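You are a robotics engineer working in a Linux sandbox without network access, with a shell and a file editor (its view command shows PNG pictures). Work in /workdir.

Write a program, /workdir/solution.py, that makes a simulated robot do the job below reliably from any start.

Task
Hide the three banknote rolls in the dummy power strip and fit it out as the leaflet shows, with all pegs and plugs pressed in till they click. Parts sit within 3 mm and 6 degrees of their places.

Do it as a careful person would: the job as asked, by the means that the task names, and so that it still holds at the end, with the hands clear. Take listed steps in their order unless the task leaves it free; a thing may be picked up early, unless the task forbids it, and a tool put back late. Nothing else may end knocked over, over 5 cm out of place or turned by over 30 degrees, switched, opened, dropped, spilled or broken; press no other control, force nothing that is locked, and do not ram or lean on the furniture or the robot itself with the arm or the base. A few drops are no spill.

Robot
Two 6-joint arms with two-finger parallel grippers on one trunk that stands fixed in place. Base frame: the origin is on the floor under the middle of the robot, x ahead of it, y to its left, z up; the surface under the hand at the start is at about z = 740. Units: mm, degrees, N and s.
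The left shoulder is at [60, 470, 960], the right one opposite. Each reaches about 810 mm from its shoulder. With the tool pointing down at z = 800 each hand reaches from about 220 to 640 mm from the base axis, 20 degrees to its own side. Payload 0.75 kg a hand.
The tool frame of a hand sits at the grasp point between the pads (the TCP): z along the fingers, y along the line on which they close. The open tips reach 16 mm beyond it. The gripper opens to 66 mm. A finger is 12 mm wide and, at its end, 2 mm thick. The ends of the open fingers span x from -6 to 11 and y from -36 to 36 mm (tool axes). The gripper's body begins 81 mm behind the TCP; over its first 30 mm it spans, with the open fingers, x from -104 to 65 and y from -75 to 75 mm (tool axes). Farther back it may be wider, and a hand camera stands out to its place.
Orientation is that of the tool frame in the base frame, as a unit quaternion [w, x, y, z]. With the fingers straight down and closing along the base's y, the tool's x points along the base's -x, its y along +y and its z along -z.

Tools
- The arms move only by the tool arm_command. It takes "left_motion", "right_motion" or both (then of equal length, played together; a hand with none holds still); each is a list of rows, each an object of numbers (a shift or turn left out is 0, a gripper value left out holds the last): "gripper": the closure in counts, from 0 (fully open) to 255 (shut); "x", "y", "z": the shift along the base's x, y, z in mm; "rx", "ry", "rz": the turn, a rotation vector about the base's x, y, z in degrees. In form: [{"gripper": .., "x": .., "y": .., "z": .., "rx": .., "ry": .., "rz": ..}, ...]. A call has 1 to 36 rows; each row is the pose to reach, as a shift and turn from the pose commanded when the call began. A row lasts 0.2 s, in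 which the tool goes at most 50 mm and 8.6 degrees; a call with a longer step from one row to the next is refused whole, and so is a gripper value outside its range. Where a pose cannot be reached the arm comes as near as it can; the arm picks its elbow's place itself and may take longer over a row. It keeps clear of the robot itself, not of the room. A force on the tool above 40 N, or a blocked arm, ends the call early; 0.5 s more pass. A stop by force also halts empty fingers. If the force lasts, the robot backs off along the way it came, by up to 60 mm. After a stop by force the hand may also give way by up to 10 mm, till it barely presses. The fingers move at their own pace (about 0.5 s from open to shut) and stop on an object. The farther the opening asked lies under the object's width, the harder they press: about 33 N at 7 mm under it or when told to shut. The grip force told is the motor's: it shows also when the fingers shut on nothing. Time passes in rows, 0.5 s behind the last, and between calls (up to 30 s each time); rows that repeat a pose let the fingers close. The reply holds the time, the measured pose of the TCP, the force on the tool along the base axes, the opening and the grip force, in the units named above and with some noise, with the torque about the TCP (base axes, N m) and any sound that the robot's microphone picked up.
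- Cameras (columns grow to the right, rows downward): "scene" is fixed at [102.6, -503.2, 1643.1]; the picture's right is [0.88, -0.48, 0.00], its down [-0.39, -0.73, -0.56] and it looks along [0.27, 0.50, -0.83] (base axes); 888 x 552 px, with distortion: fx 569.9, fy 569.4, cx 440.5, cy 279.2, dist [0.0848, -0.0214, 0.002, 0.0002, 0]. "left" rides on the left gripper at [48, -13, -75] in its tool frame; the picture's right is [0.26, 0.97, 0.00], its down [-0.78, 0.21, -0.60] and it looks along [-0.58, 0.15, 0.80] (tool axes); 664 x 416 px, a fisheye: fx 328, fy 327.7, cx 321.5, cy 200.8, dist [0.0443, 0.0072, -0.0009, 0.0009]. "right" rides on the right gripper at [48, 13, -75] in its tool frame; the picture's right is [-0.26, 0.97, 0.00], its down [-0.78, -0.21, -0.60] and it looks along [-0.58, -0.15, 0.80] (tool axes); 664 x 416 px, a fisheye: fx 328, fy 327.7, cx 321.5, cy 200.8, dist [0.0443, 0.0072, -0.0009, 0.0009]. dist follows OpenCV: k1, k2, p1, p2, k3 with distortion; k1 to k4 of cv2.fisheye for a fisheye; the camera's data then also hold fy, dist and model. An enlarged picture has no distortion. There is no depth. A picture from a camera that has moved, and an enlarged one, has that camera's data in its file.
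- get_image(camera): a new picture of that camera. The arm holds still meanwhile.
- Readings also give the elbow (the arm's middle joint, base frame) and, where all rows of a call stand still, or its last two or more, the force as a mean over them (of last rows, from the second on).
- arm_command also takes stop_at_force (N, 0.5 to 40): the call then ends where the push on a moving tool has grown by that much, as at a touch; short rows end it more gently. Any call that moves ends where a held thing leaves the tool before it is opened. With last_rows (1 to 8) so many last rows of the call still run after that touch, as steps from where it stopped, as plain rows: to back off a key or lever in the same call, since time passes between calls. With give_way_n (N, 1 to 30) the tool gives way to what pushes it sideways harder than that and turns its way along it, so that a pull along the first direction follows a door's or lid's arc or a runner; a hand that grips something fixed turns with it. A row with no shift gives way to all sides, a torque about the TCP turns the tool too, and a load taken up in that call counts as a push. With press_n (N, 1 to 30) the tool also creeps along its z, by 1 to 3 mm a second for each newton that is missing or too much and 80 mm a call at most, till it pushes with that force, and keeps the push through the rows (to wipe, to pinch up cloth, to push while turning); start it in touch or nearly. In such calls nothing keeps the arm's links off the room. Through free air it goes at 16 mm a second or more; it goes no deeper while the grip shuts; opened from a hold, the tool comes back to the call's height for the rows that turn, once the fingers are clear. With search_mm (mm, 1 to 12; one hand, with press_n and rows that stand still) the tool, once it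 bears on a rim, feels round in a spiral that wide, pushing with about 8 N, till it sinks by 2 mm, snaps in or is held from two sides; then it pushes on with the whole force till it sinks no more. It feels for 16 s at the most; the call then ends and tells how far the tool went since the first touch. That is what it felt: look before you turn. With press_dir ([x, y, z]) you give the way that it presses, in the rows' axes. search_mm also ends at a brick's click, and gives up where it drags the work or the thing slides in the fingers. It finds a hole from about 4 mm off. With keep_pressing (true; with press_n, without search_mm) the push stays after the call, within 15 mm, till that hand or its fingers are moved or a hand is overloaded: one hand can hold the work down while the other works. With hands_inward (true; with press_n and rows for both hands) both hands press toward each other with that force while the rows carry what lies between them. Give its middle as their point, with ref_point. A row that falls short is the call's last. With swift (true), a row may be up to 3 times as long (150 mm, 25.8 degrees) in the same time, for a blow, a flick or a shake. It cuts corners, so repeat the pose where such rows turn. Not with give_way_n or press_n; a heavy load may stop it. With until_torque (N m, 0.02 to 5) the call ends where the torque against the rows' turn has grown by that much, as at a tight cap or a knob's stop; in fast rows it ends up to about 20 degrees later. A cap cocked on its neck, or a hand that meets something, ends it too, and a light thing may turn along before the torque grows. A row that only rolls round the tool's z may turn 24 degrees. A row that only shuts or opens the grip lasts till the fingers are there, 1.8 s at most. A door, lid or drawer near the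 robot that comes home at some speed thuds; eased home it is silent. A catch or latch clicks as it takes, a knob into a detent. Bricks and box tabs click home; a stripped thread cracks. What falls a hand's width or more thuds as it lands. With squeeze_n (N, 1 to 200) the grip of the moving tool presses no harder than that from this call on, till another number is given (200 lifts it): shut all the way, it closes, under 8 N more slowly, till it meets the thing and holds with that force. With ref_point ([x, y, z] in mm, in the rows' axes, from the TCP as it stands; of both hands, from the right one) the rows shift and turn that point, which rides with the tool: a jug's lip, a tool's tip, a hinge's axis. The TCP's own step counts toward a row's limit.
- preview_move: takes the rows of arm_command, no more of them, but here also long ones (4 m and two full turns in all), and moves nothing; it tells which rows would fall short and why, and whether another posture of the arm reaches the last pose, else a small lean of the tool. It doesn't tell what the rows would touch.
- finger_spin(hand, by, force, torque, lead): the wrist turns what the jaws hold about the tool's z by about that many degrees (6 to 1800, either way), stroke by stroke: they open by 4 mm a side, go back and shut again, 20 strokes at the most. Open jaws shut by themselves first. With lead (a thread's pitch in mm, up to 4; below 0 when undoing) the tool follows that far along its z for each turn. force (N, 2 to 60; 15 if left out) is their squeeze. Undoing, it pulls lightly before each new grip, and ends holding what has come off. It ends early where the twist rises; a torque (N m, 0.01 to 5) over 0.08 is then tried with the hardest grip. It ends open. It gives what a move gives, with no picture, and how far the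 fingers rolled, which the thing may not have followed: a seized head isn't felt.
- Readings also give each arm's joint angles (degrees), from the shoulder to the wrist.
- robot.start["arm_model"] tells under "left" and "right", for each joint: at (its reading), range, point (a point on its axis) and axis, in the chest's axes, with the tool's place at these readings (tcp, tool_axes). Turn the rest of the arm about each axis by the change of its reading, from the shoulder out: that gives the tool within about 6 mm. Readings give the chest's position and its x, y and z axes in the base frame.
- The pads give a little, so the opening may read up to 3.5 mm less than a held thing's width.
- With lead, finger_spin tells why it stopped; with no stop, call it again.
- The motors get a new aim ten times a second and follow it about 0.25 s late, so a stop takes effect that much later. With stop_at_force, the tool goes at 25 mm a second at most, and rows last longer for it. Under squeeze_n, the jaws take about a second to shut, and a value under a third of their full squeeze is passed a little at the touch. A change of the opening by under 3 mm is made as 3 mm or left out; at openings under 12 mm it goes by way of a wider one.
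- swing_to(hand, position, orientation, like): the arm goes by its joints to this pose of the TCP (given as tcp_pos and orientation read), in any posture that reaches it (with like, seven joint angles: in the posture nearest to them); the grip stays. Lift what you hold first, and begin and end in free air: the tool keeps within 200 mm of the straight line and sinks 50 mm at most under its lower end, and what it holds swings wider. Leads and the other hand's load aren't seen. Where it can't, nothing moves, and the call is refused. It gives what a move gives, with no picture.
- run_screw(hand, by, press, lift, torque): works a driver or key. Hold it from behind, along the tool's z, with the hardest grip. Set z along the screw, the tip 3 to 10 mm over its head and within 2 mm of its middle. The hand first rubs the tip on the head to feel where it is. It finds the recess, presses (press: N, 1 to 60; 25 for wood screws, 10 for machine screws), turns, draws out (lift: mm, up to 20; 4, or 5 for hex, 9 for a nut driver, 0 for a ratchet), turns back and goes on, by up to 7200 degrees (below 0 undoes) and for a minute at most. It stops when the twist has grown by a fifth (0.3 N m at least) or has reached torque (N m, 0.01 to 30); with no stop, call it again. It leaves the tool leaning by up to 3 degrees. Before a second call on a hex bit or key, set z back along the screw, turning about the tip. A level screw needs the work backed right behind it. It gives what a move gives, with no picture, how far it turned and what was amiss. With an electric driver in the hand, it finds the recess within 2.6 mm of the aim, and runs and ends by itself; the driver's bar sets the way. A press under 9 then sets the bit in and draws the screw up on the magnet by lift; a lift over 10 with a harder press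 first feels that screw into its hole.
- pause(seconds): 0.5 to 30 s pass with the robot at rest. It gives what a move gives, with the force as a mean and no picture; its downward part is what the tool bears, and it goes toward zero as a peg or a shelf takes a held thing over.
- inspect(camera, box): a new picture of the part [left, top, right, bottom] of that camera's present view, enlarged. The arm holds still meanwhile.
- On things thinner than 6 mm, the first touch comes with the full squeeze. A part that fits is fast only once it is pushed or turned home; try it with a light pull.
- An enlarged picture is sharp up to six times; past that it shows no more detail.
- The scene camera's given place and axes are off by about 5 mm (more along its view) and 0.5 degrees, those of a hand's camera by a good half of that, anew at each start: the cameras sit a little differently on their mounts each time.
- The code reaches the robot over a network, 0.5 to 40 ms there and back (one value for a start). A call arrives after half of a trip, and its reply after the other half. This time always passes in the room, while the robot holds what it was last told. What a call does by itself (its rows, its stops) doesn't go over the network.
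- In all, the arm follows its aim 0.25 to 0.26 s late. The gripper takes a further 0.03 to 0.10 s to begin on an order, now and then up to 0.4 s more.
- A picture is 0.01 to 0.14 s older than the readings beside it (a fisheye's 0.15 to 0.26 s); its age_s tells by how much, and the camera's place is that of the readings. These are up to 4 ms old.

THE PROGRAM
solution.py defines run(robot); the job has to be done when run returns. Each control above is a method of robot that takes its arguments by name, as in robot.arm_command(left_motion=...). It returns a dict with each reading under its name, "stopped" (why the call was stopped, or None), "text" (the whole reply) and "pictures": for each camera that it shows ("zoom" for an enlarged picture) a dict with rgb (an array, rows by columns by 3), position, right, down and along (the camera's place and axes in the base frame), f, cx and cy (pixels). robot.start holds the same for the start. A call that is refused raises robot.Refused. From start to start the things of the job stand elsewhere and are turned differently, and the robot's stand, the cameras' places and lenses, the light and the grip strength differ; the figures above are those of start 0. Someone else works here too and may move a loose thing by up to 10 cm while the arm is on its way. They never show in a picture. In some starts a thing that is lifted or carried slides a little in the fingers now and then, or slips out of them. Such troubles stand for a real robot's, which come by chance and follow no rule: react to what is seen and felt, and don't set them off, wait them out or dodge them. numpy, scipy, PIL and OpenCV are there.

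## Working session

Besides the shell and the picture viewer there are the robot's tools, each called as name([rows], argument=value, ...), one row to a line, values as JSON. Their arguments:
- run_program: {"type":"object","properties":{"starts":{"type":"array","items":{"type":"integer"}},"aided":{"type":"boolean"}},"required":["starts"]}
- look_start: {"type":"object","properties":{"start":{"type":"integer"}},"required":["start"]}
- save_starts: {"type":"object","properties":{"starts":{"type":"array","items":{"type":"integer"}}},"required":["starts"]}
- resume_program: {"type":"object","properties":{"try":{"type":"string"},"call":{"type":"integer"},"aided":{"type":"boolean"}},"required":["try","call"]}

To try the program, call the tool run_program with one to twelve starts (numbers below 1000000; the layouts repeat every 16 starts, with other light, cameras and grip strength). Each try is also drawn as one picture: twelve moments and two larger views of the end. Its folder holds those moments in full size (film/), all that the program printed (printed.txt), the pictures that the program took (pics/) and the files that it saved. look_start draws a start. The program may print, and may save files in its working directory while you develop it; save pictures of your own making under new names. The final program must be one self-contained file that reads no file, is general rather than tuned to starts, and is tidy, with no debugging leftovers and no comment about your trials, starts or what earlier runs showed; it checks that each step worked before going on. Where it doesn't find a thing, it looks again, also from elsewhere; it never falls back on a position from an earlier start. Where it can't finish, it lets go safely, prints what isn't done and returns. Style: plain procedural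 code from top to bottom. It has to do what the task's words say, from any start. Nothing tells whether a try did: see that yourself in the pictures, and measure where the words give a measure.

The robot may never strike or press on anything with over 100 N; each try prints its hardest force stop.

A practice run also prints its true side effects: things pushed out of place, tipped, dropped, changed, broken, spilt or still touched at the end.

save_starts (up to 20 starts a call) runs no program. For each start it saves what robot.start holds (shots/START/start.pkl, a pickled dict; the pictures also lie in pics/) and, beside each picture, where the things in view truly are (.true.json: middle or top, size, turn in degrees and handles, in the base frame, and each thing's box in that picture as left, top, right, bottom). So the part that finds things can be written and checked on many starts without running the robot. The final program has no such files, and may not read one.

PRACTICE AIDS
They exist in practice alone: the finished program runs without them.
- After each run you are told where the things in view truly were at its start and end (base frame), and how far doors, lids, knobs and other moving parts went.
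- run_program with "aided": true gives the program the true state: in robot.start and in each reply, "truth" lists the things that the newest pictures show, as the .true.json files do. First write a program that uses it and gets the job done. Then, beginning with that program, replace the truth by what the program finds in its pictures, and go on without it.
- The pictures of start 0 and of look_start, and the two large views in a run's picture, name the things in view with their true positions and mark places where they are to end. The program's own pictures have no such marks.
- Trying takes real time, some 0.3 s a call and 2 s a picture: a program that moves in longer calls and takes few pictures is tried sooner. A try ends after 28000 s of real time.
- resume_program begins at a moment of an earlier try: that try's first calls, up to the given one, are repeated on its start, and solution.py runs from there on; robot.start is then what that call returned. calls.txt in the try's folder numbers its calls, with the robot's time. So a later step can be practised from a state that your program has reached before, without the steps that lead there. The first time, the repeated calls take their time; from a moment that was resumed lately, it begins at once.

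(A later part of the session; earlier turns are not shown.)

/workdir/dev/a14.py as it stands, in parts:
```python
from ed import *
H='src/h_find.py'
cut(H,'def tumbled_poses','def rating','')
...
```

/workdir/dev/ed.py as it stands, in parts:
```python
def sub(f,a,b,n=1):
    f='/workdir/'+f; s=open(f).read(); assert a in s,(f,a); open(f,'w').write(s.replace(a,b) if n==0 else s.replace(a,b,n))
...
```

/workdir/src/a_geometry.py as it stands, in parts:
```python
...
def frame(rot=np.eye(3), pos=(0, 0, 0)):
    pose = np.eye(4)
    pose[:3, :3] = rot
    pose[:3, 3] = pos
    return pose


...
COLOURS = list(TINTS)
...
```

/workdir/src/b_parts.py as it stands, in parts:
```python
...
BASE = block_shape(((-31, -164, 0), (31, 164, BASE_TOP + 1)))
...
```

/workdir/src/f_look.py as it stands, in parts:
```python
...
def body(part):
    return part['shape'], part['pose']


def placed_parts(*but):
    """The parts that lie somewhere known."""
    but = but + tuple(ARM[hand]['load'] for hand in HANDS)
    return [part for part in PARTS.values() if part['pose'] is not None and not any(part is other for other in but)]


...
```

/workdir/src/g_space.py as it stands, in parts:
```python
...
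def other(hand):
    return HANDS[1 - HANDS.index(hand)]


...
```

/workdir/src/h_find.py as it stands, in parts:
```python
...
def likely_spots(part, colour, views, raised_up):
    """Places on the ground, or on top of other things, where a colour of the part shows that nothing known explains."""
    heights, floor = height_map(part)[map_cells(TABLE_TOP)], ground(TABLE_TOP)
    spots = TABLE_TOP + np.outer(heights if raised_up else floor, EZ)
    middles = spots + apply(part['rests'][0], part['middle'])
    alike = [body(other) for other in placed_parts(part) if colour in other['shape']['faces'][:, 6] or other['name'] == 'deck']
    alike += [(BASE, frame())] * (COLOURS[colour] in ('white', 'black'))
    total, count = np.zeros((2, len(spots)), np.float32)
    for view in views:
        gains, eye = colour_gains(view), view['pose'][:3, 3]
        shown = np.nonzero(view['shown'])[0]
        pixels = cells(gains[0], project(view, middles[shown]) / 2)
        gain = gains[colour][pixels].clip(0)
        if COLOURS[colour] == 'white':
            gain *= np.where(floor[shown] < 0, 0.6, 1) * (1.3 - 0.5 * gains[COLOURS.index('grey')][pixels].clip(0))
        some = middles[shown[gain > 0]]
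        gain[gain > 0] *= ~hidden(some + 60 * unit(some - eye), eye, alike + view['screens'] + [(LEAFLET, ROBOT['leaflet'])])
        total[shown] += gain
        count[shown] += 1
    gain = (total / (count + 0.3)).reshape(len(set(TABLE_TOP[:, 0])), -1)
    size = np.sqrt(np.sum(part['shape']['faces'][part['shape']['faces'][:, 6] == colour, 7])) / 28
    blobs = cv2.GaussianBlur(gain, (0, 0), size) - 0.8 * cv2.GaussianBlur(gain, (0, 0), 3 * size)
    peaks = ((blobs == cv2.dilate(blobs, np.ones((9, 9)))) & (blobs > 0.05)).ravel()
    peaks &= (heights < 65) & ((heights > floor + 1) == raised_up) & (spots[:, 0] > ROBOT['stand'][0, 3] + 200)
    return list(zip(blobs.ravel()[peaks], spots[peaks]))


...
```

```bash
cd /workdir; cat src/b_parts.py src/i_plan.py
```

```text
# ---------------------------------------------------------------- the things of the job
# All places are given in the board's frame, which lies on the board's surface under the middle of the
# strip's base, with y along the strip toward its dark end.

PITCH = 54.0
PEG_HOLE = 148.1
BASE_TOP = 30.0
TABLE = -8.0
PLUG_HOLDERS = [(x, y) for x in (30, -65) for y in (-240, -325)]
PEG_HOLDERS = [(-170, -240), (-170, -300)]
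STICK_HOLDER = (-170, -365, 13)
ROLL_HOLDERS = [(x, 245) for x in (40, -20, -80)]
ROLL_CRADLES = [(0, 82), (0, 0), (0, -82)]


def add_cradle(shape, x, y, floor, colour):
    for end in (-1, 1):
        for centre, half in (((0, 35), (5.7, 1.2)), ((-13.2, 21.6), (1.2, 1.2)), ((13.2, 21.6), (1.2, 1.2))):
            middle = np.array([x + centre[0], y + end * centre[1]])
            add_box(shape, np.r_[middle - half, floor], np.r_[middle + half, floor + 11], colour, 0, 3, without=-1)


def board_shape():
    shape = new_shape()
    add_block(shape, (-234.5, -419.4, TABLE), (84.2, 419.4, 0))
    add_box_edges(shape, (-234.5, -419.4, TABLE), (84.2, 419.4, 0), 0, 6, without=-1)
    add_opening(shape, -75.1, 0, 154.2, 414.3, 0, 6)
    add_patch(shape, (-222, -407, 0), (72, 407, 0), EZ, 'board', 20)
    add_box_edges(shape, (-29, -162, 0), (29, 162, BASE_TOP), 0, 4, without=-1)
    add_opening(shape, 0, 0, 26.6, 134.2, BASE_TOP, 4)
    add_block(shape, (-29, -162, 0), (29, 162, 4))
    for side in (-1, 1):
        add_block(shape, (26.6 * side, -162, 0), (29 * side, 162, BASE_TOP))
        add_block(shape, (-29, 134.2 * side, 0), (29, 162 * side, BASE_TOP))
        add_ring(shape, 0, PEG_HOLE * side, BASE_TOP, 3.4, HOLE)
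        add_edge(shape, (29 * side, -138, 0), (29 * side, 138, 0), side * EX, -EZ, 0, 4)
    for x, y in PLUG_HOLDERS:
        add_box(shape, (x - 13, y - 18, 0), (x + 13, y + 18, 20), 'wood', 0.4, 4)
        for side in (-1, 1):
            add_ring(shape, x, y + 9.5 * side, 20, 3, HOLE)
    for x, y in PEG_HOLDERS:
        add_box(shape, (x - 11, y - 11, 0), (x + 11, y + 11, 35), 'wood', 0.4, 4)
        add_ring(shape, x, y, 35, 3.8, HOLE)
    for holder, cradle in zip(ROLL_HOLDERS, ROLL_CRADLES):
        add_cradle(shape, *holder, 0, 'wood')
        add_cradle(shape, *cradle, 4, 'white')
    x, y, z = STICK_HOLDER
    add_box(shape, (x - 9, y - 13, 0), (x + 9, y + 13, z), 'wood', 0.4, 4)
    return finished(shape)


def add_grid(shape, half, bottom, top, colour):
    """The rails, ribs and pierced ends round a row of five square openings."""
    borders = [-162] + [k * PITCH + side * half for k in range(-2, 3) for side in (-1, 1)] + [162]
    for y0, y1 in zip(borders[::2], borders[1::2]):
        add_block(shape, (-29, y0, bottom), (29, y1, top))
        add_patch(shape, (-24, y0 + 2, top), (24, y1 - 2, top), EZ, colour, 10)
    for k in range(-2, 3):
        add_opening(shape, 0, k * PITCH, half, half, top, 4)
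    for side in (-1, 1):
        add_block(shape, (side * half, -162, bottom), (side * 29, 162, top))
        add_patch(shape, (side * half, -160, top), (side * 29, 160, top), EZ, colour, 10)
        add_ring(shape, 0, side * PEG_HOLE, top, 3.7, HOLE)


def deck_shape():
    shape = new_shape()
    add_box_edges(shape, (-29, -162, 4.3), (29, 162, 16), 0, 4)
    add_block(shape, (-26, -133, 0), (26, 133, 5))
    add_block(shape, (-29, -162, 5), (29, 162, 9.6))
    add_grid(shape, 21.6, 9.6, 16, 'grey')
    return finished(shape)


def face_frame_shape():
    shape = new_shape()
    add_box_edges(shape, (-29, -162, 0), (29, 162, 12), 0, 4)
    add_grid(shape, 19.2, 0, 12, 'white')
    return finished(shape)


def insert_shape(colour):
    shape = new_shape()
    add_box(shape, (-21, -21, 0), (21, 21, 6), colour, 0.5)
    add_box(shape, (-18.5, -18.5, 6), (18.5, 18.5, 23.5), colour, 0.3, without=-1)
    if colour == 'black':
        add_box(shape, (-12, -8, 22.5), (12, 8, 28), 'red', 1, without=-1)
    else:
        for side in (-1, 1):
            add_ring(shape, 0, 9.5 * side, 23.5, 2.55, HOLE, pitch=0.8, weight=2.5)
    return finished(shape)


def roll_shape():
    shape = new_shape()
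    add_turned(shape, 0, 0, [(-32.3, 10), (-31.3, 11), (31.3, 11), (32.3, 10)], 'note')
    for side in (-1, 1):
        add_ring(shape, 0, 0, 32.2 * side, 10.4, (90 * side, 0))
    return finished(shape)


def peg_shape():
    shape = new_shape()
    add_turned(shape, 0, 0, [(-34.1, 1), (-30.7, 2.9), (0, 2.9)], 'black', 1.5)
    add_turned(shape, 0, 0, [(0, 9), (9.1, 9), (11, 7.5)], 'black', 1.5)
    add_ring(shape, 0, 0, -34.1, 1, FOOT, pitch=1)
    add_ring(shape, 0, 0, -31.9, 2.9, FOOT, pitch=1, rounding=1.6)
    add_ring(shape, 0, 0, 0, 8.9, FOOT)
    add_ring(shape, 0, 0, 10, 9, rounding=1.6)
    add_ring(shape, 0, 0, 11, 7.5)
    add_patch(shape, (-5, -5, 11), (5, 5, 11), EZ, 'black')
    return finished(shape)


def plug_shape(name):
    shape = new_shape()
    for side in (-1, 1):
        add_turned(shape, 0, 9.5 * side, [(-19, 0.8), (-17, 2), (0, 2)], 'grey', 1.5)
        add_ring(shape, 0, 9.5 * side, -19, 0.8, FOOT, pitch=1)
    if name == 'charger':
        add_box(shape, (-13, -18, 0), (13, 18, 42), 'white', 0.7)
        add_opening(shape, 0, 0, 2.75, 6.4, 42, 1.5)
    elif name == 'adaptor':
        add_box(shape, (-16, -21, 0), (16, 21, 48), 'black', 3)
    elif name == 'repeller':
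        add_box(shape, (-19.7, -19.7, 0), (19.7, 19.7, 29.7), 'teal', 4)
    else:
        add_turned(shape, 0, 0, [(0, 20), (18, 20)], 'pink')
        add_turned(shape, 0, 0, [(18, 19), (30, 18.6), (37.7, 14.3), (41.8, 6.5)], 'white')
        add_ring(shape, 0, 0, 0, 20, FOOT)
        add_ring(shape, 0, 0, 18, 20, pitch=4)
        add_ring(shape, 0, 0, 18.1, 18.9, HOLE, 1.6)
        for z, radius, slants in ((30, 18.6, (2, 29)), (37.7, 14.3, (29, 62)), (41.8, 6.5, (62, 90))):
            add_ring(shape, 0, 0, z, radius, slants, rounding=1.6)
        add_patch(shape, (-13, -13, 0), (13, 13, 0), -EZ, 'pink', 6)
        add_patch(shape, (-5, -5, 41.8), (5, 5, 41.8), EZ, 'white')
    return finished(shape)


def stick_shape():
    shape = new_shape()
    add_box(shape, (-2.25, -6, -11), (2.25, 6, 0), 'grey', 0, 1.5, without=1)
    add_box(shape, (-4.5, -8.5, 0), (4.5, 8.5, 22), 'purple', 1, 2)
    add_box(shape, (-4.5, -8.5, 22), (4.5, 8.5, 46), 'white', 2.5, 2)
    return finished(shape)


def leaflet_shape():
    shape = new_shape()
    add_block(shape, (0, -210, 0), (3, 210, 297))
    add_box_edges(shape, (0, -210, 0), (3, 210, 297), 0, 8)
    return finished(shape)


def block_shape(*blocks):
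    shape = new_shape()
    for low, high in blocks:
        add_block(shape, low, high)
    return finished(shape)


def finger_shape(side):
    """A finger in the tool's frame, with its inner face at y = 0."""
    sections = [(16, -0.8, 9.4, 0, 2.5), (-10, -11, 15, 2, 16.5), (-40, -22, 23, 5, 27), (-66, -26, 26, 5, 28)]
    shape = new_shape()
    for pair in zip(sections, sections[1:]):
        add_solid(shape, np.vstack([grid((x0, x1), (side * y0, side * y1), [z]) for z, x0, x1, y0, y1 in pair]))
    return finished(shape)


def finger_lines(width):
    """The edges of the fingers that their own camera sees as outlines."""
    shape = new_shape()
    for side in (-1, 1):
        for start, end, outward in (((8.3, 0, 16), (0.4, 0, 16), (0, -1, 0)), ((9.7, 3.3, 14), (14.7, 12.6, -10), (1, 1, 0)),
                                    ((-1.3, 0.2, 14), (-16.8, 4.5, -29), (0, -1, 0))):
            start, end = (np.add(point, (0, width / 2, 0)) * (1, side, 1) for point in (start, end))
            sight = unit(start - (48, 0, -75))
            normal = unit(np.cross(end - start, sight))
            normal *= np.sign(normal @ np.multiply(outward, (1, side, 1)))
            add_edge(shape, start, end, unit(normal - sight), unit(normal + sight), 0, 1.5)
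    return finished(shape)


BOARD = (board_shape(), frame())
LEAFLET = leaflet_shape()
STAND = block_shape(((-240, -595, 790), (174, 595, 835)), ((-260, -70, 835), (-110, 70, 1600)))
WALL = block_shape(((-800, 630, TABLE), (500, 700, 900)))
BASE = block_shape(((-31, -164, 0), (31, 164, BASE_TOP + 1)))
PINCH = np.array([4.3, 0, 12])
FINGERS = {side: finger_shape(side) for side in (-1, 1)}
PALM = block_shape(((-38, -75, -104), (31, 75, -66)), ((-114, -36, -133), (-30, 36, -93)),
                   ((-30, -30, -225), (30, 30, -104)))
LENS = block_shape(((31, -25, -112), (67, 25, -69)))
LINK = block_shape(((-30, -32, -40), (330, 32, 40)))


def new_part(name, shape, colours, rests, sites, folds, seat, under, depth, drop=0.0, clicks=False, homes=()):
    """Rests are (tilt, roll) pairs, sites are (height, line of the jaws, width, extra depth) and folds count its symmetry.

    The seat is its final pose, in the frame of the part under it or else in the board's. It goes in by the depth
    and may be let go of from as high as the drop. Homes are poses in which it is worth looking for first.
    """
    faces = shape['faces']
    middle = np.average(faces[:, :3], 0, faces[:, 7]) * EZ
    points = np.vstack([shape['corners'].reshape(-1, 3), faces[:, :3]])
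    rests = [turn(EY, tilt) @ turn(EZ, roll) @ shift(-middle) for tilt, roll in rests]
    return {'name': name, 'shape': shape, 'colours': [COLOURS.index(colour) for colour in colours], 'middle': middle,
            'points': points[ConvexHull(points).vertices], 'radius': length(points - middle).max(),
            'rests': [shift(0, 0, -apply(rest, points)[:, 2].min()) @ rest for rest in rests], 'sites': sites,
            'twins': np.array([turn(EZ, 360 * k / folds) for k in range(folds)]), 'seat': seat, 'under': under,
            'depth': depth, 'drop': drop, 'clicks': clicks, 'homes': list(homes),
            'round': name == 'night light', 'square': name.endswith(('switch', 'socket', 'repeller')),
            'pose': None, 'last': None, 'via': None, 'doubt': None,
            'seated': False, 'pressed': 0, 'clicked': False, 'setbacks': 0}


def box_sites(heights, across_x, across_y, tall=None):
    """Sites across the sides at these heights, and from end to end where the height is given."""
    ends = [(tall / 2, EZ, tall, 0), (tall / 2, -EZ, tall, 0)] if tall else []
    return [(z, line, width, 0) for z in heights for line, width in ((EX, across_x), (EY, across_y))] + ends


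def new_parts():
    parts, lying = [], [(90, 0), (90, 90)]
    for k, (cradle, holder) in enumerate(zip(ROLL_CRADLES, ROLL_HOLDERS)):
        parts.append(new_part('roll %d' % (k + 1), roll_shape(), ['note'], [(90, 0), (0, 0)],
                              [(z, EY, 22, 0) for z in (0, 10, -10, 20, -20)], 36, shift(cradle, 15) @ turn(EX, 90), None, 11, 18,
                              homes=[shift(holder, 11) @ turn(EX, 90)]))
    parts.append(new_part('deck', deck_shape(), ['grey'], [(0, 0)], [], 2, shift(0, 0, BASE_TOP - 4.3), None, 4.3,
                          homes=[shift(-93, 0, 0)]))
    for k, colour in enumerate(('black', 'red', 'yellow', 'green', 'blue')):
        parts.append(new_part(colour + ' socket' if k else 'switch', insert_shape(colour), [colour] + ['red'] * (k == 0),
                              [(0, 0), (180, 0), (98, 0), (98, 90)], box_sites([17, 20], 37, 37) + box_sites([4], 42, 42, 23.5), 2,
                              shift(0, (2 - k) * PITCH, 9.6), 'deck', 6.4, 2))
    parts.append(new_part('frame', face_frame_shape(), ['white'], [(0, 0)], [], 2, shift(0, 0, 16), 'deck', 17.1,
                          homes=[shift(-185, 0, 0)]))
    peg_sites = [(5.5, EY, 18, 0), (7, EY, 18, 0), (5.5, EY, 18, 2.5), (-10, EY, 5.8, 3.2), (-22, EY, 5.8, 3.2), (-22, EY, 5.8, 1)]
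    for side, name in ((1, 'left peg'), (-1, 'right peg')):
        parts.append(new_part(name, peg_shape(), ['black'], [(90, 0), (78, 0), (180, 0)], peg_sites, 36,
                              shift(0, side * PEG_HOLE, 12), 'frame', 34.1, 1, True, [shift(holder, 35) for holder in PEG_HOLDERS]))
    round_sites = [(z, turn(EZ, heading)[:3, 0], width, 0) for z, width in ((10, 40), (23, 38)) for heading in range(0, 180, 15)]
    for name, colour, rests, sites, socket in (
            ('charger', 'white', lying + [(180, 0)], box_sites([12, 23, 33], 26, 36, 42), 'red'),
            ('adaptor', 'black', lying + [(180, 0)], box_sites([14, 27, 38], 32, 42, 48), 'yellow'),
            ('night light', 'pink', [(93, roll) for roll in range(0, 180, 30)] + [(45, 0), (61, 90)], round_sites, 'green'),
            ('repeller', 'teal', lying + [(180, 0), (45, 0), (61, 90)], box_sites([12, 20], 40, 40, 30), 'blue')):
        parts.append(new_part(name, plug_shape(name), [colour], rests, sites, 2, shift(0, 0, 23.5), socket + ' socket', 19, 1,
                              True, [shift(holder, 20) for holder in PLUG_HOLDERS]))
    parts.append(new_part('stick', stick_shape(), ['purple'], lying, box_sites([10, 18, 27, 36], 9, 17), 2, shift(0, 0, 42),
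                          'charger', 11, 1, True, [shift(STICK_HOLDER)]))
    return {part['name']: part for part in parts}


# ---------------------------------------------------------------- choosing grasps
# A grasp is the tool's pose in the part's frame. Where no one grasp serves both to take a part and to seat it,
# the part is put down on the way, turned or within the other hand's reach, and taken anew.

ROOMS = (0, 2, 4, 8)
ROOM_COSTS = np.array([1.6, 0.7, 0.25, 0, np.inf])
RELAY_COST = 1.5


def grasps_of(part, skews=((0, 0),)):
    """The grasps (by kind and by the part's look-alike turns), their widths and their costs.

    A skew turns the jaws off the faces, about the tool's x and z.
    """
    if skews not in part:
        found = []
        for (height, line, width, bite), angle in itertools.product(part['sites'], range(0, 360, 5 if len(skews) == 1 else 10)):
            sideways = unit(np.cross(line, EX if line[2] else EZ))
            grasp = frame(np.c_[sideways, line, np.cross(sideways, line)], height * EZ) @ turn(EY, angle) @ shift(0, 0, bite)
            points = apply(grasp @ shift(-PINCH), gripper_points(width + 3))
            points = points[length(points - part['middle']) < part['radius']]
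            if not np.any(np.all(part['shape']['planes'] @ np.c_[points, np.ones(len(points))].T < 0, 1)):
                for about_x, about_z in skews:
                    skew = np.radians(np.hypot(about_x, about_z))
                    found.append((part['twins'] @ grasp @ turn(EX, about_x) @ turn(EZ, about_z) @ shift(-PINCH),
                                  round(width + (width * 0.4 + 6) * skew),
                                  abs(height - part['middle'][2]) / 60 + abs(line[2]) + 6 * skew - bite / 10))
        part[skews] = [np.array(column) for column in zip(*found)]
    return part[skews]


def room_maps(*but):
    heights = height_map(*but)
    return [widened(heights, room) for room in ROOMS]


def tool_costs(hand, tools, widths, maps, rough=False, drop=0.0, slack=0):
    """For tool poses and the widths held: their costs, the room round the fingers and the height needed above them.

    With a drop, the tool may stay that much higher.
    """
    costs, grades, lifts = np.full(tools.shape[:-2], np.inf), np.full(tools.shape[:-2], -1), np.zeros(tools.shape[:-2])
    upright = (tools[..., 2, 2] < -0.35) & (np.abs(tools[..., 2, 1]) < 0.6 + slack / 60)
    costs[upright] = strain(hand, tools[upright], slack) + 1.2 * (1 + tools[upright][:, 2, 2]) + 3 * tools[upright][:, 2, 1] ** 2
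    for width in np.unique(widths):
        points, chosen = gripper_points(width + 4, rough), np.isfinite(costs) & (widths == width)
        for grade, heights in enumerate(maps):
            lift = np.zeros(costs.shape)
            lift[chosen] = np.maximum(0, 1.2 - slack / 4 - headroom(heights, tools[chosen], points))
            chosen &= lift <= drop
            better = chosen & (ROOM_COSTS[grade] + 0.2 * lift < ROOM_COSTS[grades] + 0.2 * lifts)
            grades[better], lifts[better] = grade, lift[better]
    return costs + ROOM_COSTS[grades] + 0.2 * lifts, np.take(ROOMS, grades), lifts


def seat_pose(part):
    """Where the part belongs, going by the true pose of the part under it once that is seated."""
    under = PARTS.get(part['under'])
    return part['seat'] if under is None else (under['pose'] if under['seated'] else seat_pose(under)) @ part['seat']


def seat_costs(part, hand, grasps, widths, maps, slack=0):
    tools = seat_pose(part) @ grasps
    costs, rooms, lifts = tool_costs(hand, tools, widths, maps, drop=part['drop'], slack=slack)
    sight = unit(tools[..., :3, :3] @ (ARM[hand]['camera'][:3, 3] - PINCH))
    tip_hidden = np.maximum(0, sight[..., 2] - 0.9) * part['name'].endswith('peg')
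    return costs + 0.8 * (1 - sight[..., 2]) + 15 * tip_hidden, rooms, lifts


def free_spots(part, heights):
    """A few places on the board where there is room for the part."""
    points = grid(np.arange(-200, 60, 10), np.arange(-380, 381, 10), [0])
    free = cv2.distanceTransform((heights == 0).astype(np.uint8), cv2.DIST_L2, 5)[map_cells(points)] * CELL
    costs = length(points[:, :2] - ROBOT['stand'][:2, 3] - (380, 0)) - 3 * np.minimum(free, 55)
    costs[free < min(part['radius'] + 4, free.max())] = np.inf
    spots = []
    while len(spots) < 6 and np.isfinite(costs.min()):
        spots.append(points[np.argmin(costs)])
        costs[length(points - spots[-1]) < 75] = np.inf
    return spots


def relay_poses(part, heights):
    """Poses in which the part can be put down on the way; a roll is laid in a pocket of the deck."""
    if part['name'].startswith('roll') and PARTS['deck']['pose'] is not None:
        return np.array([PARTS['deck']['pose'] @ shift(0, y, 16) @ turn(EZ, yaw) @ part['rests'][0]
                         for y in range(-135, 136, 54) for yaw in range(0, 360, 180)])
    rests = [rest for rest in part['rests'] if min(abs(rest[2, 2]), 1 - abs(rest[2, 2])) < 0.15]
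    return np.array([shift(spot) @ turn(EZ, yaw) @ rest for spot in free_spots(part, heights) for rest in rests for yaw in range(0, 360, 30)])


def relay_plan(part, maps):
    """The relay poses, the cost of going on from each, and each hand's cost of going on with each kind of grasp."""
    grasps, widths, own = grasps_of(part)
    to_seat = {hand: np.min([seat_costs(part, hand, grasps, widths[:, None], maps, slack)[0] + 2 * slack for slack in (0, 2)], (0, 2))
               for hand in HANDS}
    relays = relay_poses(part, maps[0]).astype(np.float32)
    there = {hand: np.concatenate([tool_costs(hand, some[:, None, None] @ grasps.astype(np.float32), widths[:, None], maps[2:3], True)[0].min(-1)
                                   for some in np.array_split(relays, 6)]) - ROOM_COSTS[0] for hand in HANDS}
    holding = to_seat
    for _ in range(3):
        onward = RELAY_COST + np.min([there[hand] + own + holding[hand] for hand in HANDS], (0, 2))
        holding = {hand: np.minimum(to_seat[hand], np.min(there[hand] + onward[:, None], 0, initial=np.inf)) for hand in HANDS}
    return relays, onward, holding


def choose_grasp(part, due=True):
    """The grasp (by hand), the width and the finger room with which to take the part; None if there is no way.

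    Where the part lies badly, the arm may go nearer its bounds, the jaws may be skew or the fingers may brush what is beside it.
    """
    maps = room_maps(part)
    holding = relay_plan(part, maps)[2]
    if due and np.isinf(list(holding.values())).all():
        return None
    skews = tuple((x, z) for x in (0, 14, -14) for z in (0, 13, -13, 25, -25) if abs(x) + abs(z) < 30)
    for slack, skew, brush in ((0, False, 0), (4, False, 0), (4, True, 0), (4, False, min(12, 4 * part['setbacks']))):
        grasps, widths, own = grasps_of(part, skews) if skew else grasps_of(part)
        to_take = [tool_costs(hand, part['pose'] @ grasps, widths[:, None] - brush, maps, slack=slack) for hand in HANDS]
        totals = np.array([costs + brush + (own + (0 if skew else np.minimum(holding[hand], 50)))[:, None]
                           for hand, (costs, _, _) in zip(HANDS, to_take)])
        totals += part['setbacks'] * RANDOM.uniform(0, 0.4, totals.shape)
        k, kind, twin = np.unravel_index(np.argmin(totals), totals.shape)
        if totals.min() < 50:
            return {'grasps': {HANDS[k]: grasps[kind, twin]}, 'width': widths[kind], 'room': to_take[k][1][kind, twin] - brush,
                    'skew': skew, 'cost': totals.min()}
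    return None


def choose_ends(part):
    """The grasps with which both hands carry a long part near its ends, to its seat or via a better place; None if there is no way."""
    maps, width, height = room_maps(part), np.array(58.0), part['points'][:, 2].max() - 3.5
    relays = [shift(spot) for spot in grid(range(-185, -79, 35), range(-80, 81, 40), [0])
              if headroom(maps[3], shift(spot), grid(range(-30, 31, 6), range(-162, 163, 6), [1])) > 0]
    choices = grid((108, 135, 153), range(0, -56, -5), (90, -90))
    grasps, costs = {}, {}
    for hand, side in SIDE.items():
        grasps[hand] = np.array([shift(0, side * y, height) @ turn(EX, side * lean) @ turn(EZ, yaw) @ DOWNWARD @ shift(-PINCH)
                                 for y, lean, yaw in choices])
        own = 0.02 * np.maximum(0, 190 - side * (grasps[hand] @ (0, 0, -120, 1))[:, 1]) + 0.4 * (choices[:, 0] > 140)
        to_seat = np.min([seat_costs(part, hand, grasps[hand], width, maps, slack)[0] + 2 * slack for slack in (0, 2)], 0)
        there = [tool_costs(hand, relay @ grasps[hand], width, maps)[0] for relay in relays]
        onward = [to_seat] + [some + np.min(own + some + to_seat) for some in there]
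        costs[hand] = own + tool_costs(hand, part['pose'] @ grasps[hand], width, maps, slack=4)[0] + np.array(onward)
    totals = sum(costs[hand].min(1) for hand in HANDS)
    k = np.argmin(totals)
    if totals[k] == np.inf:
        return None
    part['via'] = ([None] + relays)[k]
    return {'grasps': {hand: grasps[hand][np.argmin(costs[hand][k])] for hand in HANDS}, 'width': 58, 'room': 8, 'skew': False, 'cost': totals[k]}


def any_place(part, hand, heights):
    """A free place to which the held part can be lowered, however it sits in the fingers."""
    tools = np.array([shift(spot) @ turn(EZ, yaw) @ turn(EY, tilt) @ DOWNWARD
                      for spot in free_spots(part, heights) for yaw in range(0, 360, 30) for tilt in range(-45, 46, 15)])
    tools[:, 2, 3] += 1.5 - headroom(heights, tools, hand_points(hand))
    poses = tools @ ARM[hand]['grip']
    pose = poses[np.argmin(strain(hand, tools) + (poses @ np.r_[part['middle'], 1])[:, 2] / 5)]
    return {'pose': pose, 'seat': False, 'twin': frame(), 'room': 8, 'lift': 0, 'cost': 100}


def choose_place(part, due):
    """Where to put the held part: its pose, whether that is its seat, the finger room and the height to let go from."""
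    if not part['sites']:
        direct = part['via'] is None
        return {'pose': part['last'] if direct else part['via'], 'seat': due and direct, 'twin': frame(), 'room': 8, 'lift': 0, 'cost': 0}
    hand, maps = holders(part)[0], room_maps()
    grasps, width = part['twins'] @ inverse(ARM[hand]['grip']), np.array(ARM[hand]['width'] + 1)
    relays, onward, _ = relay_plan(part, maps)
    seat = seat_costs(part, hand, grasps, width, maps, 4)
    relay = tool_costs(hand, relays[:, None] @ grasps, width, maps, drop=6, slack=4)
    costs, rooms, lifts = (np.vstack([a, b]) for a, b in zip(seat, relay))
    costs[0] += 0 if due else np.inf
    costs[1:] += np.minimum(onward, 50)[:, None] + 0.5 * relay[2]
    k, twin = np.unravel_index(np.argmin(costs), costs.shape)
    if costs.min() == np.inf:
        return any_place(part, hand, maps[2])
    return {'pose': relays[k - 1], 'seat': k == 0, 'twin': part['twins'][twin], 'room': rooms[k, twin], 'lift': lifts[k, twin], 'cost': costs.min()}


def cost_after(part, earlier):
    """The cost of taking and seating the part once the earlier parts are in their seats."""
    if part['pose'] is None or part['seated']:
        return 0
    poses = [other['pose'] for other in earlier]
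    for other in earlier:
        other['pose'] = other['pose'] if other['seated'] else seat_pose(other)
    plan = choose_grasp(part)
    for other, pose in zip(earlier, poses):
        other['pose'] = pose
    return 100 if plan is None else plan['cost']


def best_order(row):
    """The order in which the parts of a row of seats are least in each other's way."""
    if len(row) < 4:
        return row
    costs, totals = {}, {}
    for order in itertools.permutations(range(len(row))):
        keys = [(k, tuple(j for j in (k - 1, k + 1) if j in order[:n])) for n, k in enumerate(order)]
        for k, beside in set(keys) - set(costs):
            costs[k, beside] = cost_after(row[k], [row[j] for j in beside])
        totals[order] = sum(costs[key] for key in keys)
    return [row[k] for k in min(totals, key=totals.get)]
```

```bash
cd /workdir; cat dev/t11.py dev/lib.py dev/tap.py dev/e9.py dev/ed.py dev/f.sh; cat src/g_space.py
```

```text
from lib import *
def say(*a): pass
def case(run,a,b,name,word,show=3):
    T=trace(run); V=[]; R=[r for r in T if a<=r['call']<=b and r['tag']=='at']
    for r in R:
        v=full(r); v['shown']=shows(v,TABLE_TOP+10*EZ); V.append(v)
    ts=[t for r in R for t in things(r) if word in t['name']]
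    dk=[t for r in R for t in things(r) if 'deck' in t['name']][-1]
    p=PARTS[name]; c=np.array(ts[-1]['centre'])-[dk['centre'][0],dk['centre'][1],748]
    print(run,name,len(V),[r['call'] for r in R][:1],'true',c,ts[-1]['yaw'],ts[-1]['tilt'],'last',p['last'][:3,3],'setbacks',p['setbacks'])
    return p,V,c
if __name__=='__main__':
  ims=[]
  for args in (('030_start31',425,496,'green socket','green'),('030_start33',1037,1075,'charger','charger'),('030_start28',1345,1385,'stick','usb')):
    p,V,c=case(*args); p['pose']=None
    for up in (False,True):
        print('  ',[(round(float(g),2),s) for g,s in sorted([pair for col in p['colours'] for pair in likely_spots(p,col,V,up)],key=lambda x:-x[0])[:4]])
    some=views_of(p,c,V); res=tumbled(p,some,c,screens_for(p)); print('   at truth',res['quality'],res['seen'],apply(res['pose'],p['middle']),res['pose'][:3,2], height_map(p)[map_cells(c)],is_vacant(p,res['pose']))
    ims+=[crop(v,[(p['shape'],res['pose'])],c,60,330,screens_for(p),.7) for v in (some*3)[:3]]
  mont(ims,'v.png',3,1)
import pickle,sys,glob,json,time,os
sys.path.insert(0,'/workdir/dev')
for _f in sorted(glob.glob('/workdir/src/[a-y]_*.py')):
    exec(compile(open(_f).read(),_f,'exec'))
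np.set_printoptions(suppress=True,precision=2,linewidth=200)
def load(run):
    return pickle.load(open(f'/workdir/runs/{run}/log.pkl','rb'))
def draw(view,bodies,others=[],scale=1,box=None,gamma=1):
    im=(255*(view['rgb'][...,::-1]/255)**gamma).astype(np.uint8); o=np.zeros(2)
    if box is not None:
        box=[max(0,int(b)) for b in box]; im=im[box[1]:box[3],box[0]:box[2]]; o=np.array(box[:2])
    im=cv2.resize(im,None,fx=scale,fy=scale,interpolation=cv2.INTER_CUBIC)
    if bodies:
      e=visible_edges(view,bodies,others)
      for u,ol in zip((project(view,e[:,:3])-o+.5)*scale-.5,e[:,7]):
        cv2.circle(im,(int(u[0]*16),int(u[1]*16)),14,(255,0,255) if ol else (0,255,255),-1,cv2.LINE_AA,4)
    return im
def crop(view,bodies,point,mm,size=360,others=[],gamma=1):
    u=project(view,np.array(point,float)); r=max(8,int(mm*pixels_per_mm(view,np.array(point,float)))); H,W=view['rgb'].shape[:2]
    u=np.clip(u,0,[W-1,H-1])
    return draw(view,bodies,others,size/(2*r),[u[0]-r,u[1]-r,u[0]+r,u[1]+r],gamma)
def shot(s):
    S=pickle.load(open(f'/workdir/shots/{s}/start.pkl','rb')); T=json.load(open(glob.glob(f'/workdir/shots/{s}/pics/*scene.true.json')[0]))['things']
    return S,T
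from mont import mont
def trace(run):
    out=[]
    with open(glob.glob(f'/workdir/runs/{run}/trace.pkl')[0],'rb') as f:
        while True:
            try: out.append(pickle.load(f))
            except EOFError: return out
def unpack(r):
    for h in HANDS: ARM[h]=dict(r['arms'][h],load=None)
    ROBOT.update(r['robot']); ROBOT.pop('heights',None)
    v=dict(r['view']); v['rgb']=cv2.imdecode(v.pop('png'),1).astype(np.float32); v['screens']=robot_bodies(r.get('hand') or 'scene')
    return v
def full(r):
    """Restore the whole state of a snapshot and return its view."""
    if not PARTS: PARTS.update(new_parts())
    for n,p in r['parts'].items(): PARTS[n].update(p)
    for h in HANDS: ARM[h]=dict(r['arms'][h],load=PARTS.get(r['arms'][h]['load']))
    ROBOT.update(r['robot']); ROBOT.pop('heights',None)
    if r['view'] is None: return None
    v=dict(r['view']); v['rgb']=cv2.imdecode(v.pop('png'),1).astype(np.float32); v['screens']=robot_bodies(v['camera'])
    return v
def overlay(r,scale=1,box=None,gamma=.75):
    v=full(r); im=draw(v,screens_for(),[],scale,box,gamma)
    cv2.putText(im,'#%d %s %s %s'%(r['call'],r['tag'],r.get('name',''),v['camera']),(4,14),0,.5,(0,255,0),1); return im
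def things(r):
    T=r['truth']; return (T['things'] if isinstance(T,dict) else T) or []
def tru(r,*words):
    return [(t['name'].split()[-1],[t[k] for k in t if k not in ('name','box','size','handles')]) for t in things(r) if any(w in t['name'] for w in words)]


import pickle, copy, glob, os
OUT = open('log.txt', 'w')
CALLS = [0]


class Counted:
    def __init__(self, robot):
        self.robot, self.start, self.Refused = robot, robot.start, robot.Refused

    def __getattr__(self, name):
        def call(**kw):
            CALLS[0] += 1
            reply = getattr(self.robot, name)(**kw)
            if name != 'get_image':
                extra = [l for l in reply['text'].split('\n') if any(w in l.lower() for w in ('sound', 'click', 'thud', 'short', 'heard', 'press', 'search', 'gave', 'sank'))]
                if extra or reply['stopped']: say('      #%d' % CALLS[0], name, reply['stopped'], extra)
            elif 'truth' in reply:
                TRUTH[:] = [reply['truth']]
            return reply
        return call


TRUTH = []


def say(*a):
    with np.printoptions(suppress=True, precision=2, linewidth=250):
        print(*[str(round(float(x), 2) if isinstance(x, (float, np.floating)) else x).replace('array', '').replace('\n', '') for x in a], file=OUT, flush=True)


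def packed(view):
    d = {k: v for k, v in view.items() if k not in ('rgb', 'distances', 'screens', 'gains', 'shown')}
    d['png'] = cv2.imencode('.png', view['rgb'].astype(np.uint8))[1]
    return d


def state():
    arms = {h: {k: (v['name'] if k == 'load' and v is not None else copy.deepcopy(v)) for k, v in ARM[h].items()} for h in HANDS}
    parts = {n: {k: copy.deepcopy(p.get(k)) for k in ('pose', 'doubt', 'seated', 'last', 'setbacks', 'pressed', 'clicked')} for n, p in PARTS.items()}
    return dict(arms=arms, parts=parts, robot={k: copy.deepcopy(ROBOT[k]) for k in ROBOT if k not in ('api', 'heights')}, call=CALLS[0])


def snapshot(tag, view=None, **more):
    with open('trace.pkl', 'ab') as f:
        pickle.dump(dict(state(), tag=tag, view=None if view is None else packed(view), truth=TRUTH[0] if TRUTH else None, **more), f)


def checkpoint(tag):
    reply = ROBOT['api'].pause(seconds=0.5); take_readings(reply)
    say('=== #%d' % CALLS[0], tag, 'clock', ROBOT['clock'], 'cpu', time.process_time())
    key = '_'.join('%d' % round(x / 2) for h in HANDS for x in reply[h + '_tcp_pos'])
    os.makedirs('states', exist_ok=True)
    pickle.dump(dict(state(), where=np.r_[reply['left_tcp_pos'], reply['right_tcp_pos']]), open('states/%d.pkl' % CALLS[0], 'wb'))


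def restore(robot):
    S = robot.start; where = np.r_[S['left_tcp_pos'], S['right_tcp_pos']]
    k = os.getcwd().split('start')[-1].split('_')[0]
    found = [pickle.load(open(f, 'rb')) for f in glob.glob('/workdir/runs/*_start%s*/states/*.pkl' % k)]
    st = min(found, key=lambda s: length(s['where'] - where) + abs(s['robot']['clock'] - S['clock']))
    say('restored', st['call'], length(st['where'] - where), st['robot']['clock'] - S['clock'])
    PARTS.update(new_parts()); ROBOT.update(dict(clicks=0), **st['robot'], api=robot); CALLS[0] = st['call']
    for n, p in st['parts'].items(): PARTS[n].update({k: v for k, v in p.items() if v is not None or k != 'clicked'})
    for h, a in st['arms'].items(): ARM[h] = dict(a, load=PARTS.get(a['load']))


_look_from = look_from
NOW = ['']


def look_from(hand, pose):
    view = _look_from(hand, pose)
    snapshot('at', view, hand=hand, name='at ' + NOW[0])
    return view


_run = run


def run(robot):
    robot = Counted(robot)
    if LAST == 'resume':
        restore(robot)
        ROBOT.setdefault('setbacks', 0)
        globals()['begin'] = lambda robot: True
        globals()['survey'], keep = (lambda: globals().update(survey=keep)), survey
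    _run(robot)
    say('UNDONE', [n for n, p in PARTS.items() if not p['seated']], 'setbacks', ROBOT['setbacks'])
    checkpoint('end')
def sub(f,a,b,n=1):
    f='/workdir/'+f; s=open(f).read(); assert a in s,(f,a); open(f,'w').write(s.replace(a,b) if n==0 else s.replace(a,b,n))
def cut(f,a,b,new):
    f='/workdir/'+f; s=open(f).read(); i=s.index(a); j=s.index(b,i) if b else len(s); open(f,'w').write(s[:i]+new+s[j:])
#!/bin/bash
# f.sh RUN FROMCALL TOCALL : sections whose checkpoint call is in range
awk -v a="$2" -v b="$3" '/^=== /{n=substr($2,2)+0} n>=a&&n<b' /workdir/runs/$1/log.txt | grep -v "  over\|  width \|   found${X:+\\|$X}" | sed 's/innov.*//; s/trim.*//; s/  */ /g' | cut -c1-${W:-150}


# ---------------------------------------------------------------- free space

CELL = 2.0
MAP_CORNER = np.array([-800.0, -760.0])
MAP_SIZE = (620, 740)


def map_cells(points):
    cell = ((points[..., :2] - MAP_CORNER) / CELL).astype(np.int32)
    return cell[..., 0].clip(0, MAP_SIZE[0] - 1), cell[..., 1].clip(0, MAP_SIZE[1] - 1)


def draw_heights(heights, bodies):
    for corners, planes in zip(*solids_of(bodies)):
        cell = np.stack(map_cells(corners), 1)
        low, high = cell.min(0), cell.max(0) + 1
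        mask = cv2.fillConvexPoly(np.zeros(high - low, np.uint8), cv2.convexHull(np.ascontiguousarray((cell - low)[:, ::-1])), 1)
        x, y = (MAP_CORNER[k] + CELL * (np.arange(low[k], high[k]) + 0.5) for k in (0, 1))
        top = np.full(mask.shape, corners[:, 2].max())
        for a, b, c, d in planes[planes[:, 2] > 0.3]:
            top = np.minimum(top, -(a * x[:, None] + b * y + d) / c)
        patch = heights[low[0]:high[0], low[1]:high[1]]
        patch[:] = np.where(mask > 0, np.maximum(patch, top), patch)
    return heights


def height_map(*but):
    """The height of everything but these parts and the held ones."""
    if 'heights' not in ROBOT:
        room = [BOARD, (LEAFLET, ROBOT['leaflet']), (STAND, ROBOT['stand']), (WALL, frame())]
        ROBOT['heights'] = draw_heights(np.full(MAP_SIZE, TABLE, np.float32), room)
    bodies = [body(part) for part in placed_parts(*but)]
    return draw_heights(ROBOT['heights'].copy(), bodies) if bodies else ROBOT['heights'].copy()


def widened(heights, mm):
    size = 2 * int(round(mm / CELL)) + 1
    return cv2.dilate(heights, cv2.getStructuringElement(cv2.MORPH_ELLIPSE, (size, size)))


def skin(shape, pitch, margin=0.0):
    """Points on the surface of a shape whose solids have eight corners each, blown up by the margin."""
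    points = []
    for corners in shape['corners'][:, :8]:
        corners = (corners + margin * np.sign(corners - corners.mean(0))).reshape(2, 2, 2, 3)
        counts = [2 + int(length(np.diff(corners, axis=k)).max() / pitch) for k in range(3)]
        shares = grid(*[np.linspace(0, 1, count) for count in counts])
        weights = np.stack([1 - shares, shares], -1)[np.any(shares % 1 == 0, 1)]
        points.append(np.einsum('ni,nj,nk,ijkl->nl', weights[:, 0], weights[:, 1], weights[:, 2], corners))
    return np.vstack(points)


FINGER_SKIN = np.vstack([skin({'corners': FINGERS[1]['corners'][:1]}, 5.5), skin({'corners': FINGERS[1]['corners'][1:]}, 14, 1.5)])
PALM_SKIN = np.vstack([skin(PALM, 30, 4), skin(LENS, 24, 3)])
PALM_CORNERS = np.vstack([skin(PALM, 200, 4), skin(LENS, 200, 3)])


def gripper_points(width, rough=False):
    finger, palm = (FINGERS[1]['corners'][:, :8].reshape(-1, 3), PALM_CORNERS) if rough else (FINGER_SKIN, PALM_SKIN)
    finger = finger + (0, width / 2, 0)
    return np.vstack([finger, finger * (1, -1, 1), palm])


def headroom(heights, poses, points):
    """For each pose, the least height of the points above the map."""
    moved = points.astype(np.float32) @ np.swapaxes(poses[..., :3, :3], -1, -2).astype(np.float32)
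    moved += poses[..., None, :3, 3].astype(np.float32)
    return np.min(moved[..., 2] - heights[map_cells(moved)], -1)


def strain(hand, poses, slack=0):
    """How awkward each tool pose is for the arm; infinite where a joint passes its bounds by more than the slack."""
    q = backward(hand, inverse(stand_pose(hand)) @ poses)[0]
    margins = np.stack([q[..., 0] + 45, 95 - q[..., 0], q[..., 1] + 30, 69.5 - q[..., 1], 168 - q[..., 2], 165 - np.abs(q[..., 3]),
                        q[..., 4] - 14, 120 - q[..., 4], 165 - np.abs(q[..., 5]), 1.2 * (q[..., 2] - 33)], -1)
    cost = np.sum(np.square(np.clip(1 - margins / 25, 0, 1)), -1) * 0.4 + np.abs(q[..., 3]) / 600 + np.abs(q[..., 5]) / 900
    return np.where((margins.min(-1) > -slack) & (q[..., 1] < 70.3), cost + np.maximum(0, q[..., 1] - 67.5) / 2, np.inf)


def hand_points(hand):
    """Points of the gripper and of what it holds, in the tool's frame."""
    arm = ARM[hand]
    held = [] if arm['load'] is None else [apply(arm['grip'], np.vstack([arm['load']['points'], arm['load']['shape']['faces'][:, :3]]))]
    return np.vstack([gripper_points(arm['width'])] + held)


def raised(hand, pose, height):
    """Joint angles for the pose lifted by the height, drawn in toward the shoulder where the reach ends."""
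    pose = shift(0, 0, height) @ pose
    for _ in range(int(height / 6)):
        if joints_for(hand, pose)[2] > 42:
            break
        pose = shift(3 * unit((apply(stand_pose(hand), ARM[hand]['shoulder']) - pose[:3, 3]) * (1, 1, 0))) @ pose
    return joints_for(hand, pose)


def route(hand, goal):
    """Joint waypoints to the goal, as low as the things on the way allow."""
    heights, points, start = widened(height_map(), 8), hand_points(hand), tool_pose(hand)
    best = None
    for level, homeward in itertools.product((0, 45, 70, 100, 140, 190, 250), (0, 0.4)):
        path = [raised(hand, pose, max(0, level - pose[2, 3])) for pose in (start, goal)]
        path.insert(1, (1 - homeward) * np.mean(path, 0) + homeward * HOME)
        count = 3 + int(length(path[2] - path[0]) / 5)
        poses = np.array([tool_pose(hand, q) for a, b in zip(path, path[1:]) for q in np.linspace(a, b, count)])
        away = np.minimum(length(poses[:, :2, 3] - start[:2, 3]), length(poses[:, :2, 3] - goal[:2, 3]))
        slack = np.min(headroom(heights, poses, points) - np.minimum(22, 4 + away / 2))
        if best is None or slack > best[0]:
            best = slack, level, path
        if slack > 0:
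            break
    _, level, path = best
    rise, fall = ([raised(hand, pose, height) for height in np.arange(0, level - pose[2, 3], 25)] for pose in (start, goal))
    return rise[1:] + path + fall[::-1]


def travel(hand, goal, **options):
    follow({hand: route(hand, goal)}, **options)


HOME = np.array([25.0, -15, 100, 0, 85, 0])


def park(hand):
    if length(ARM[hand]['joints'] - HOME) > 5:
        travel(hand, tool_pose(hand, HOME))


def other(hand):
    return HANDS[1 - HANDS.index(hand)]


def viewpoint(hand, point, gap, direction=EZ):
    """A free pose from which the hand's camera looks at the point from about that direction, and its cost."""
    poses = np.array([shift(point) @ turn(EZ, yaw) @ turn(EY, -tilt) @ DOWNWARD for yaw in range(0, 360, 20) for tilt in range(-50, 51, 10)])
    poses = np.concatenate([poses @ shift(5, 0, -gap - more) for more in (0, 40, 90, 150)])
    cameras = poses[:, :3, :3] @ ARM[hand]['camera'][:3, 3] + poses[:, :3, 3]
    costs = strain(hand, poses) + 4 * (1 - unit(cameras - point) @ direction) + length(cameras - point) / 150
    costs[headroom(widened(height_map(), 14), poses, gripper_points(66)) < 25] = np.inf
    return costs.min(), hand, poses[np.argmin(costs)]
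```

```bash
cd /workdir/dev; export OMP_NUM_THREADS=1; cat > a19.py <<'E'
from ed import *
sub('src/h_find.py',"""    alike = [body(other) for other in placed_parts(part) if colour in other['shape']['faces'][:, 6] or other['name'] == 'deck']
    alike += [(BASE, frame())] * (COLOURS[colour] in ('white', 'black'))
""","""    plain = COLOURS[colour] in ('white', 'black')
    alike = [body(other) for other in placed_parts(part) if colour in other['shape']['faces'][:, 6] or plain and other['name'] == 'deck']
    alike += [(BASE, frame())] * plain
""")
sub('dev/t11.py',"'last',p['last'][:3,3]","'last',None if p['last'] is None else p['last'][:3,3]")
E
python a19.py && time python t11.py; grep -n "TINTS\|^COLOURS" -A6 ../src/a_geometry.py ../src/c_vision.py | head -40
```

```text
030_start31 green socket 32 [430] true [ -7. -23.  54.] 85.0 180 last [  1.03  26.81 110.06] setbacks 2
   []
   [(0.56, array([ -6.  , -28.  ,  42.21]))]
   at truth 0.7058719779585003 0.9993897118611249 [ -7.16 -22.66  55.93] [ 0.01  0.02 -1.  ] 42.2089 True
030_start33 charger 16 [1039] true [ 137. -331.    5.] -97.0 90 last None setbacks 0
   [(0.34, array([-290., -356.,   -8.])), (0.32, array([-290., -464.,   -8.])), (0.31, array([-290., -288.,   -8.])), (0.29, array([-290.,  388.,   -8.]))]
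   [(0.08, array([ 154.  , -196.  ,    8.19])), (0.08, array([  26.  , -124.  ,   53.87])), (0.07, array([-234.,  -28.,    0.]))]
   at truth 0.6422762494173451 0.9989573587095775 [ 127.72 -330.03    5.15] [-0.99  0.13 -0.  ] -8.0 True
../src/a_geometry.py:77:TINTS = {'board': (0, -0.01, -0.05, 0.03, 0.06, 0.35), 'wood': (0.05, -0.22, 0.15, 0.04, 0.09, 0.5),
../src/a_geometry.py-78-         'grey': (-0.17, 0.15, 0.42, 0.03, 0.06, 0.28), 'white': (-0.13, 0.08, 0.7, 0.03, 0.08, 0.27),
../src/a_geometry.py-79-         'black': (-0.15, 0.14, -0.5, 0.05, 0.07, 0.3), 'red': (0.8, -0.02, -0.15, 0.2, 0.1, 0.3),
../src/a_geometry.py-80-         'yellow': (0.05, -0.95, 0.15, 0.07, 0.2, 0.3), 'green': (-0.74, -0.3, -0.1, 0.13, 0.08, 0.3),
../src/a_geometry.py-81-         'blue': (-0.6, 0.61, 0, 0.08, 0.09, 0.25), 'note': (-0.39, 0.37, 0.35, 0.09, 0.09, 0.27),
../src/a_geometry.py-82-         'pink': (0.22, 0.23, 0.38, 0.06, 0.07, 0.28), 'teal': (-0.82, 0.17, 0.12, 0.17, 0.07, 0.33),
../src/a_geometry.py-83-         'purple': (0.18, 0.62, -0.12, 0.06, 0.15, 0.3)}
../src/a_geometry.py:84:COLOURS = list(TINTS)
../src/a_geometry.py-85-RIM, FOOT, HOLE = (90, 0), (-90, 0), (90, 90)
../src/a_geometry.py-86-
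../src/a_geometry.py-87-
../src/a_geometry.py-88-def new_shape():
../src/a_geometry.py-89-    return {'corners': [], 'planes': [], 'edges': [], 'outlines': [], 'faces': []}
../src/a_geometry.py-90-Traceback (most recent call last):
  File "/workdir/dev/t11.py", line 15, in <module>
    p,V,c=case(*args); p['pose']=None
          ~~~~^^^^^^^
  File "/workdir/dev/t11.py", line 9, in case
    p=PARTS[name]; c=np.array(ts[-1]['centre'])-[dk['centre'][0],dk['centre'][1],748]
                              ~~^^^^
IndexError: list index out of range

real	0m18.707s
user	0m17.477s
sys	0m0.585s
```

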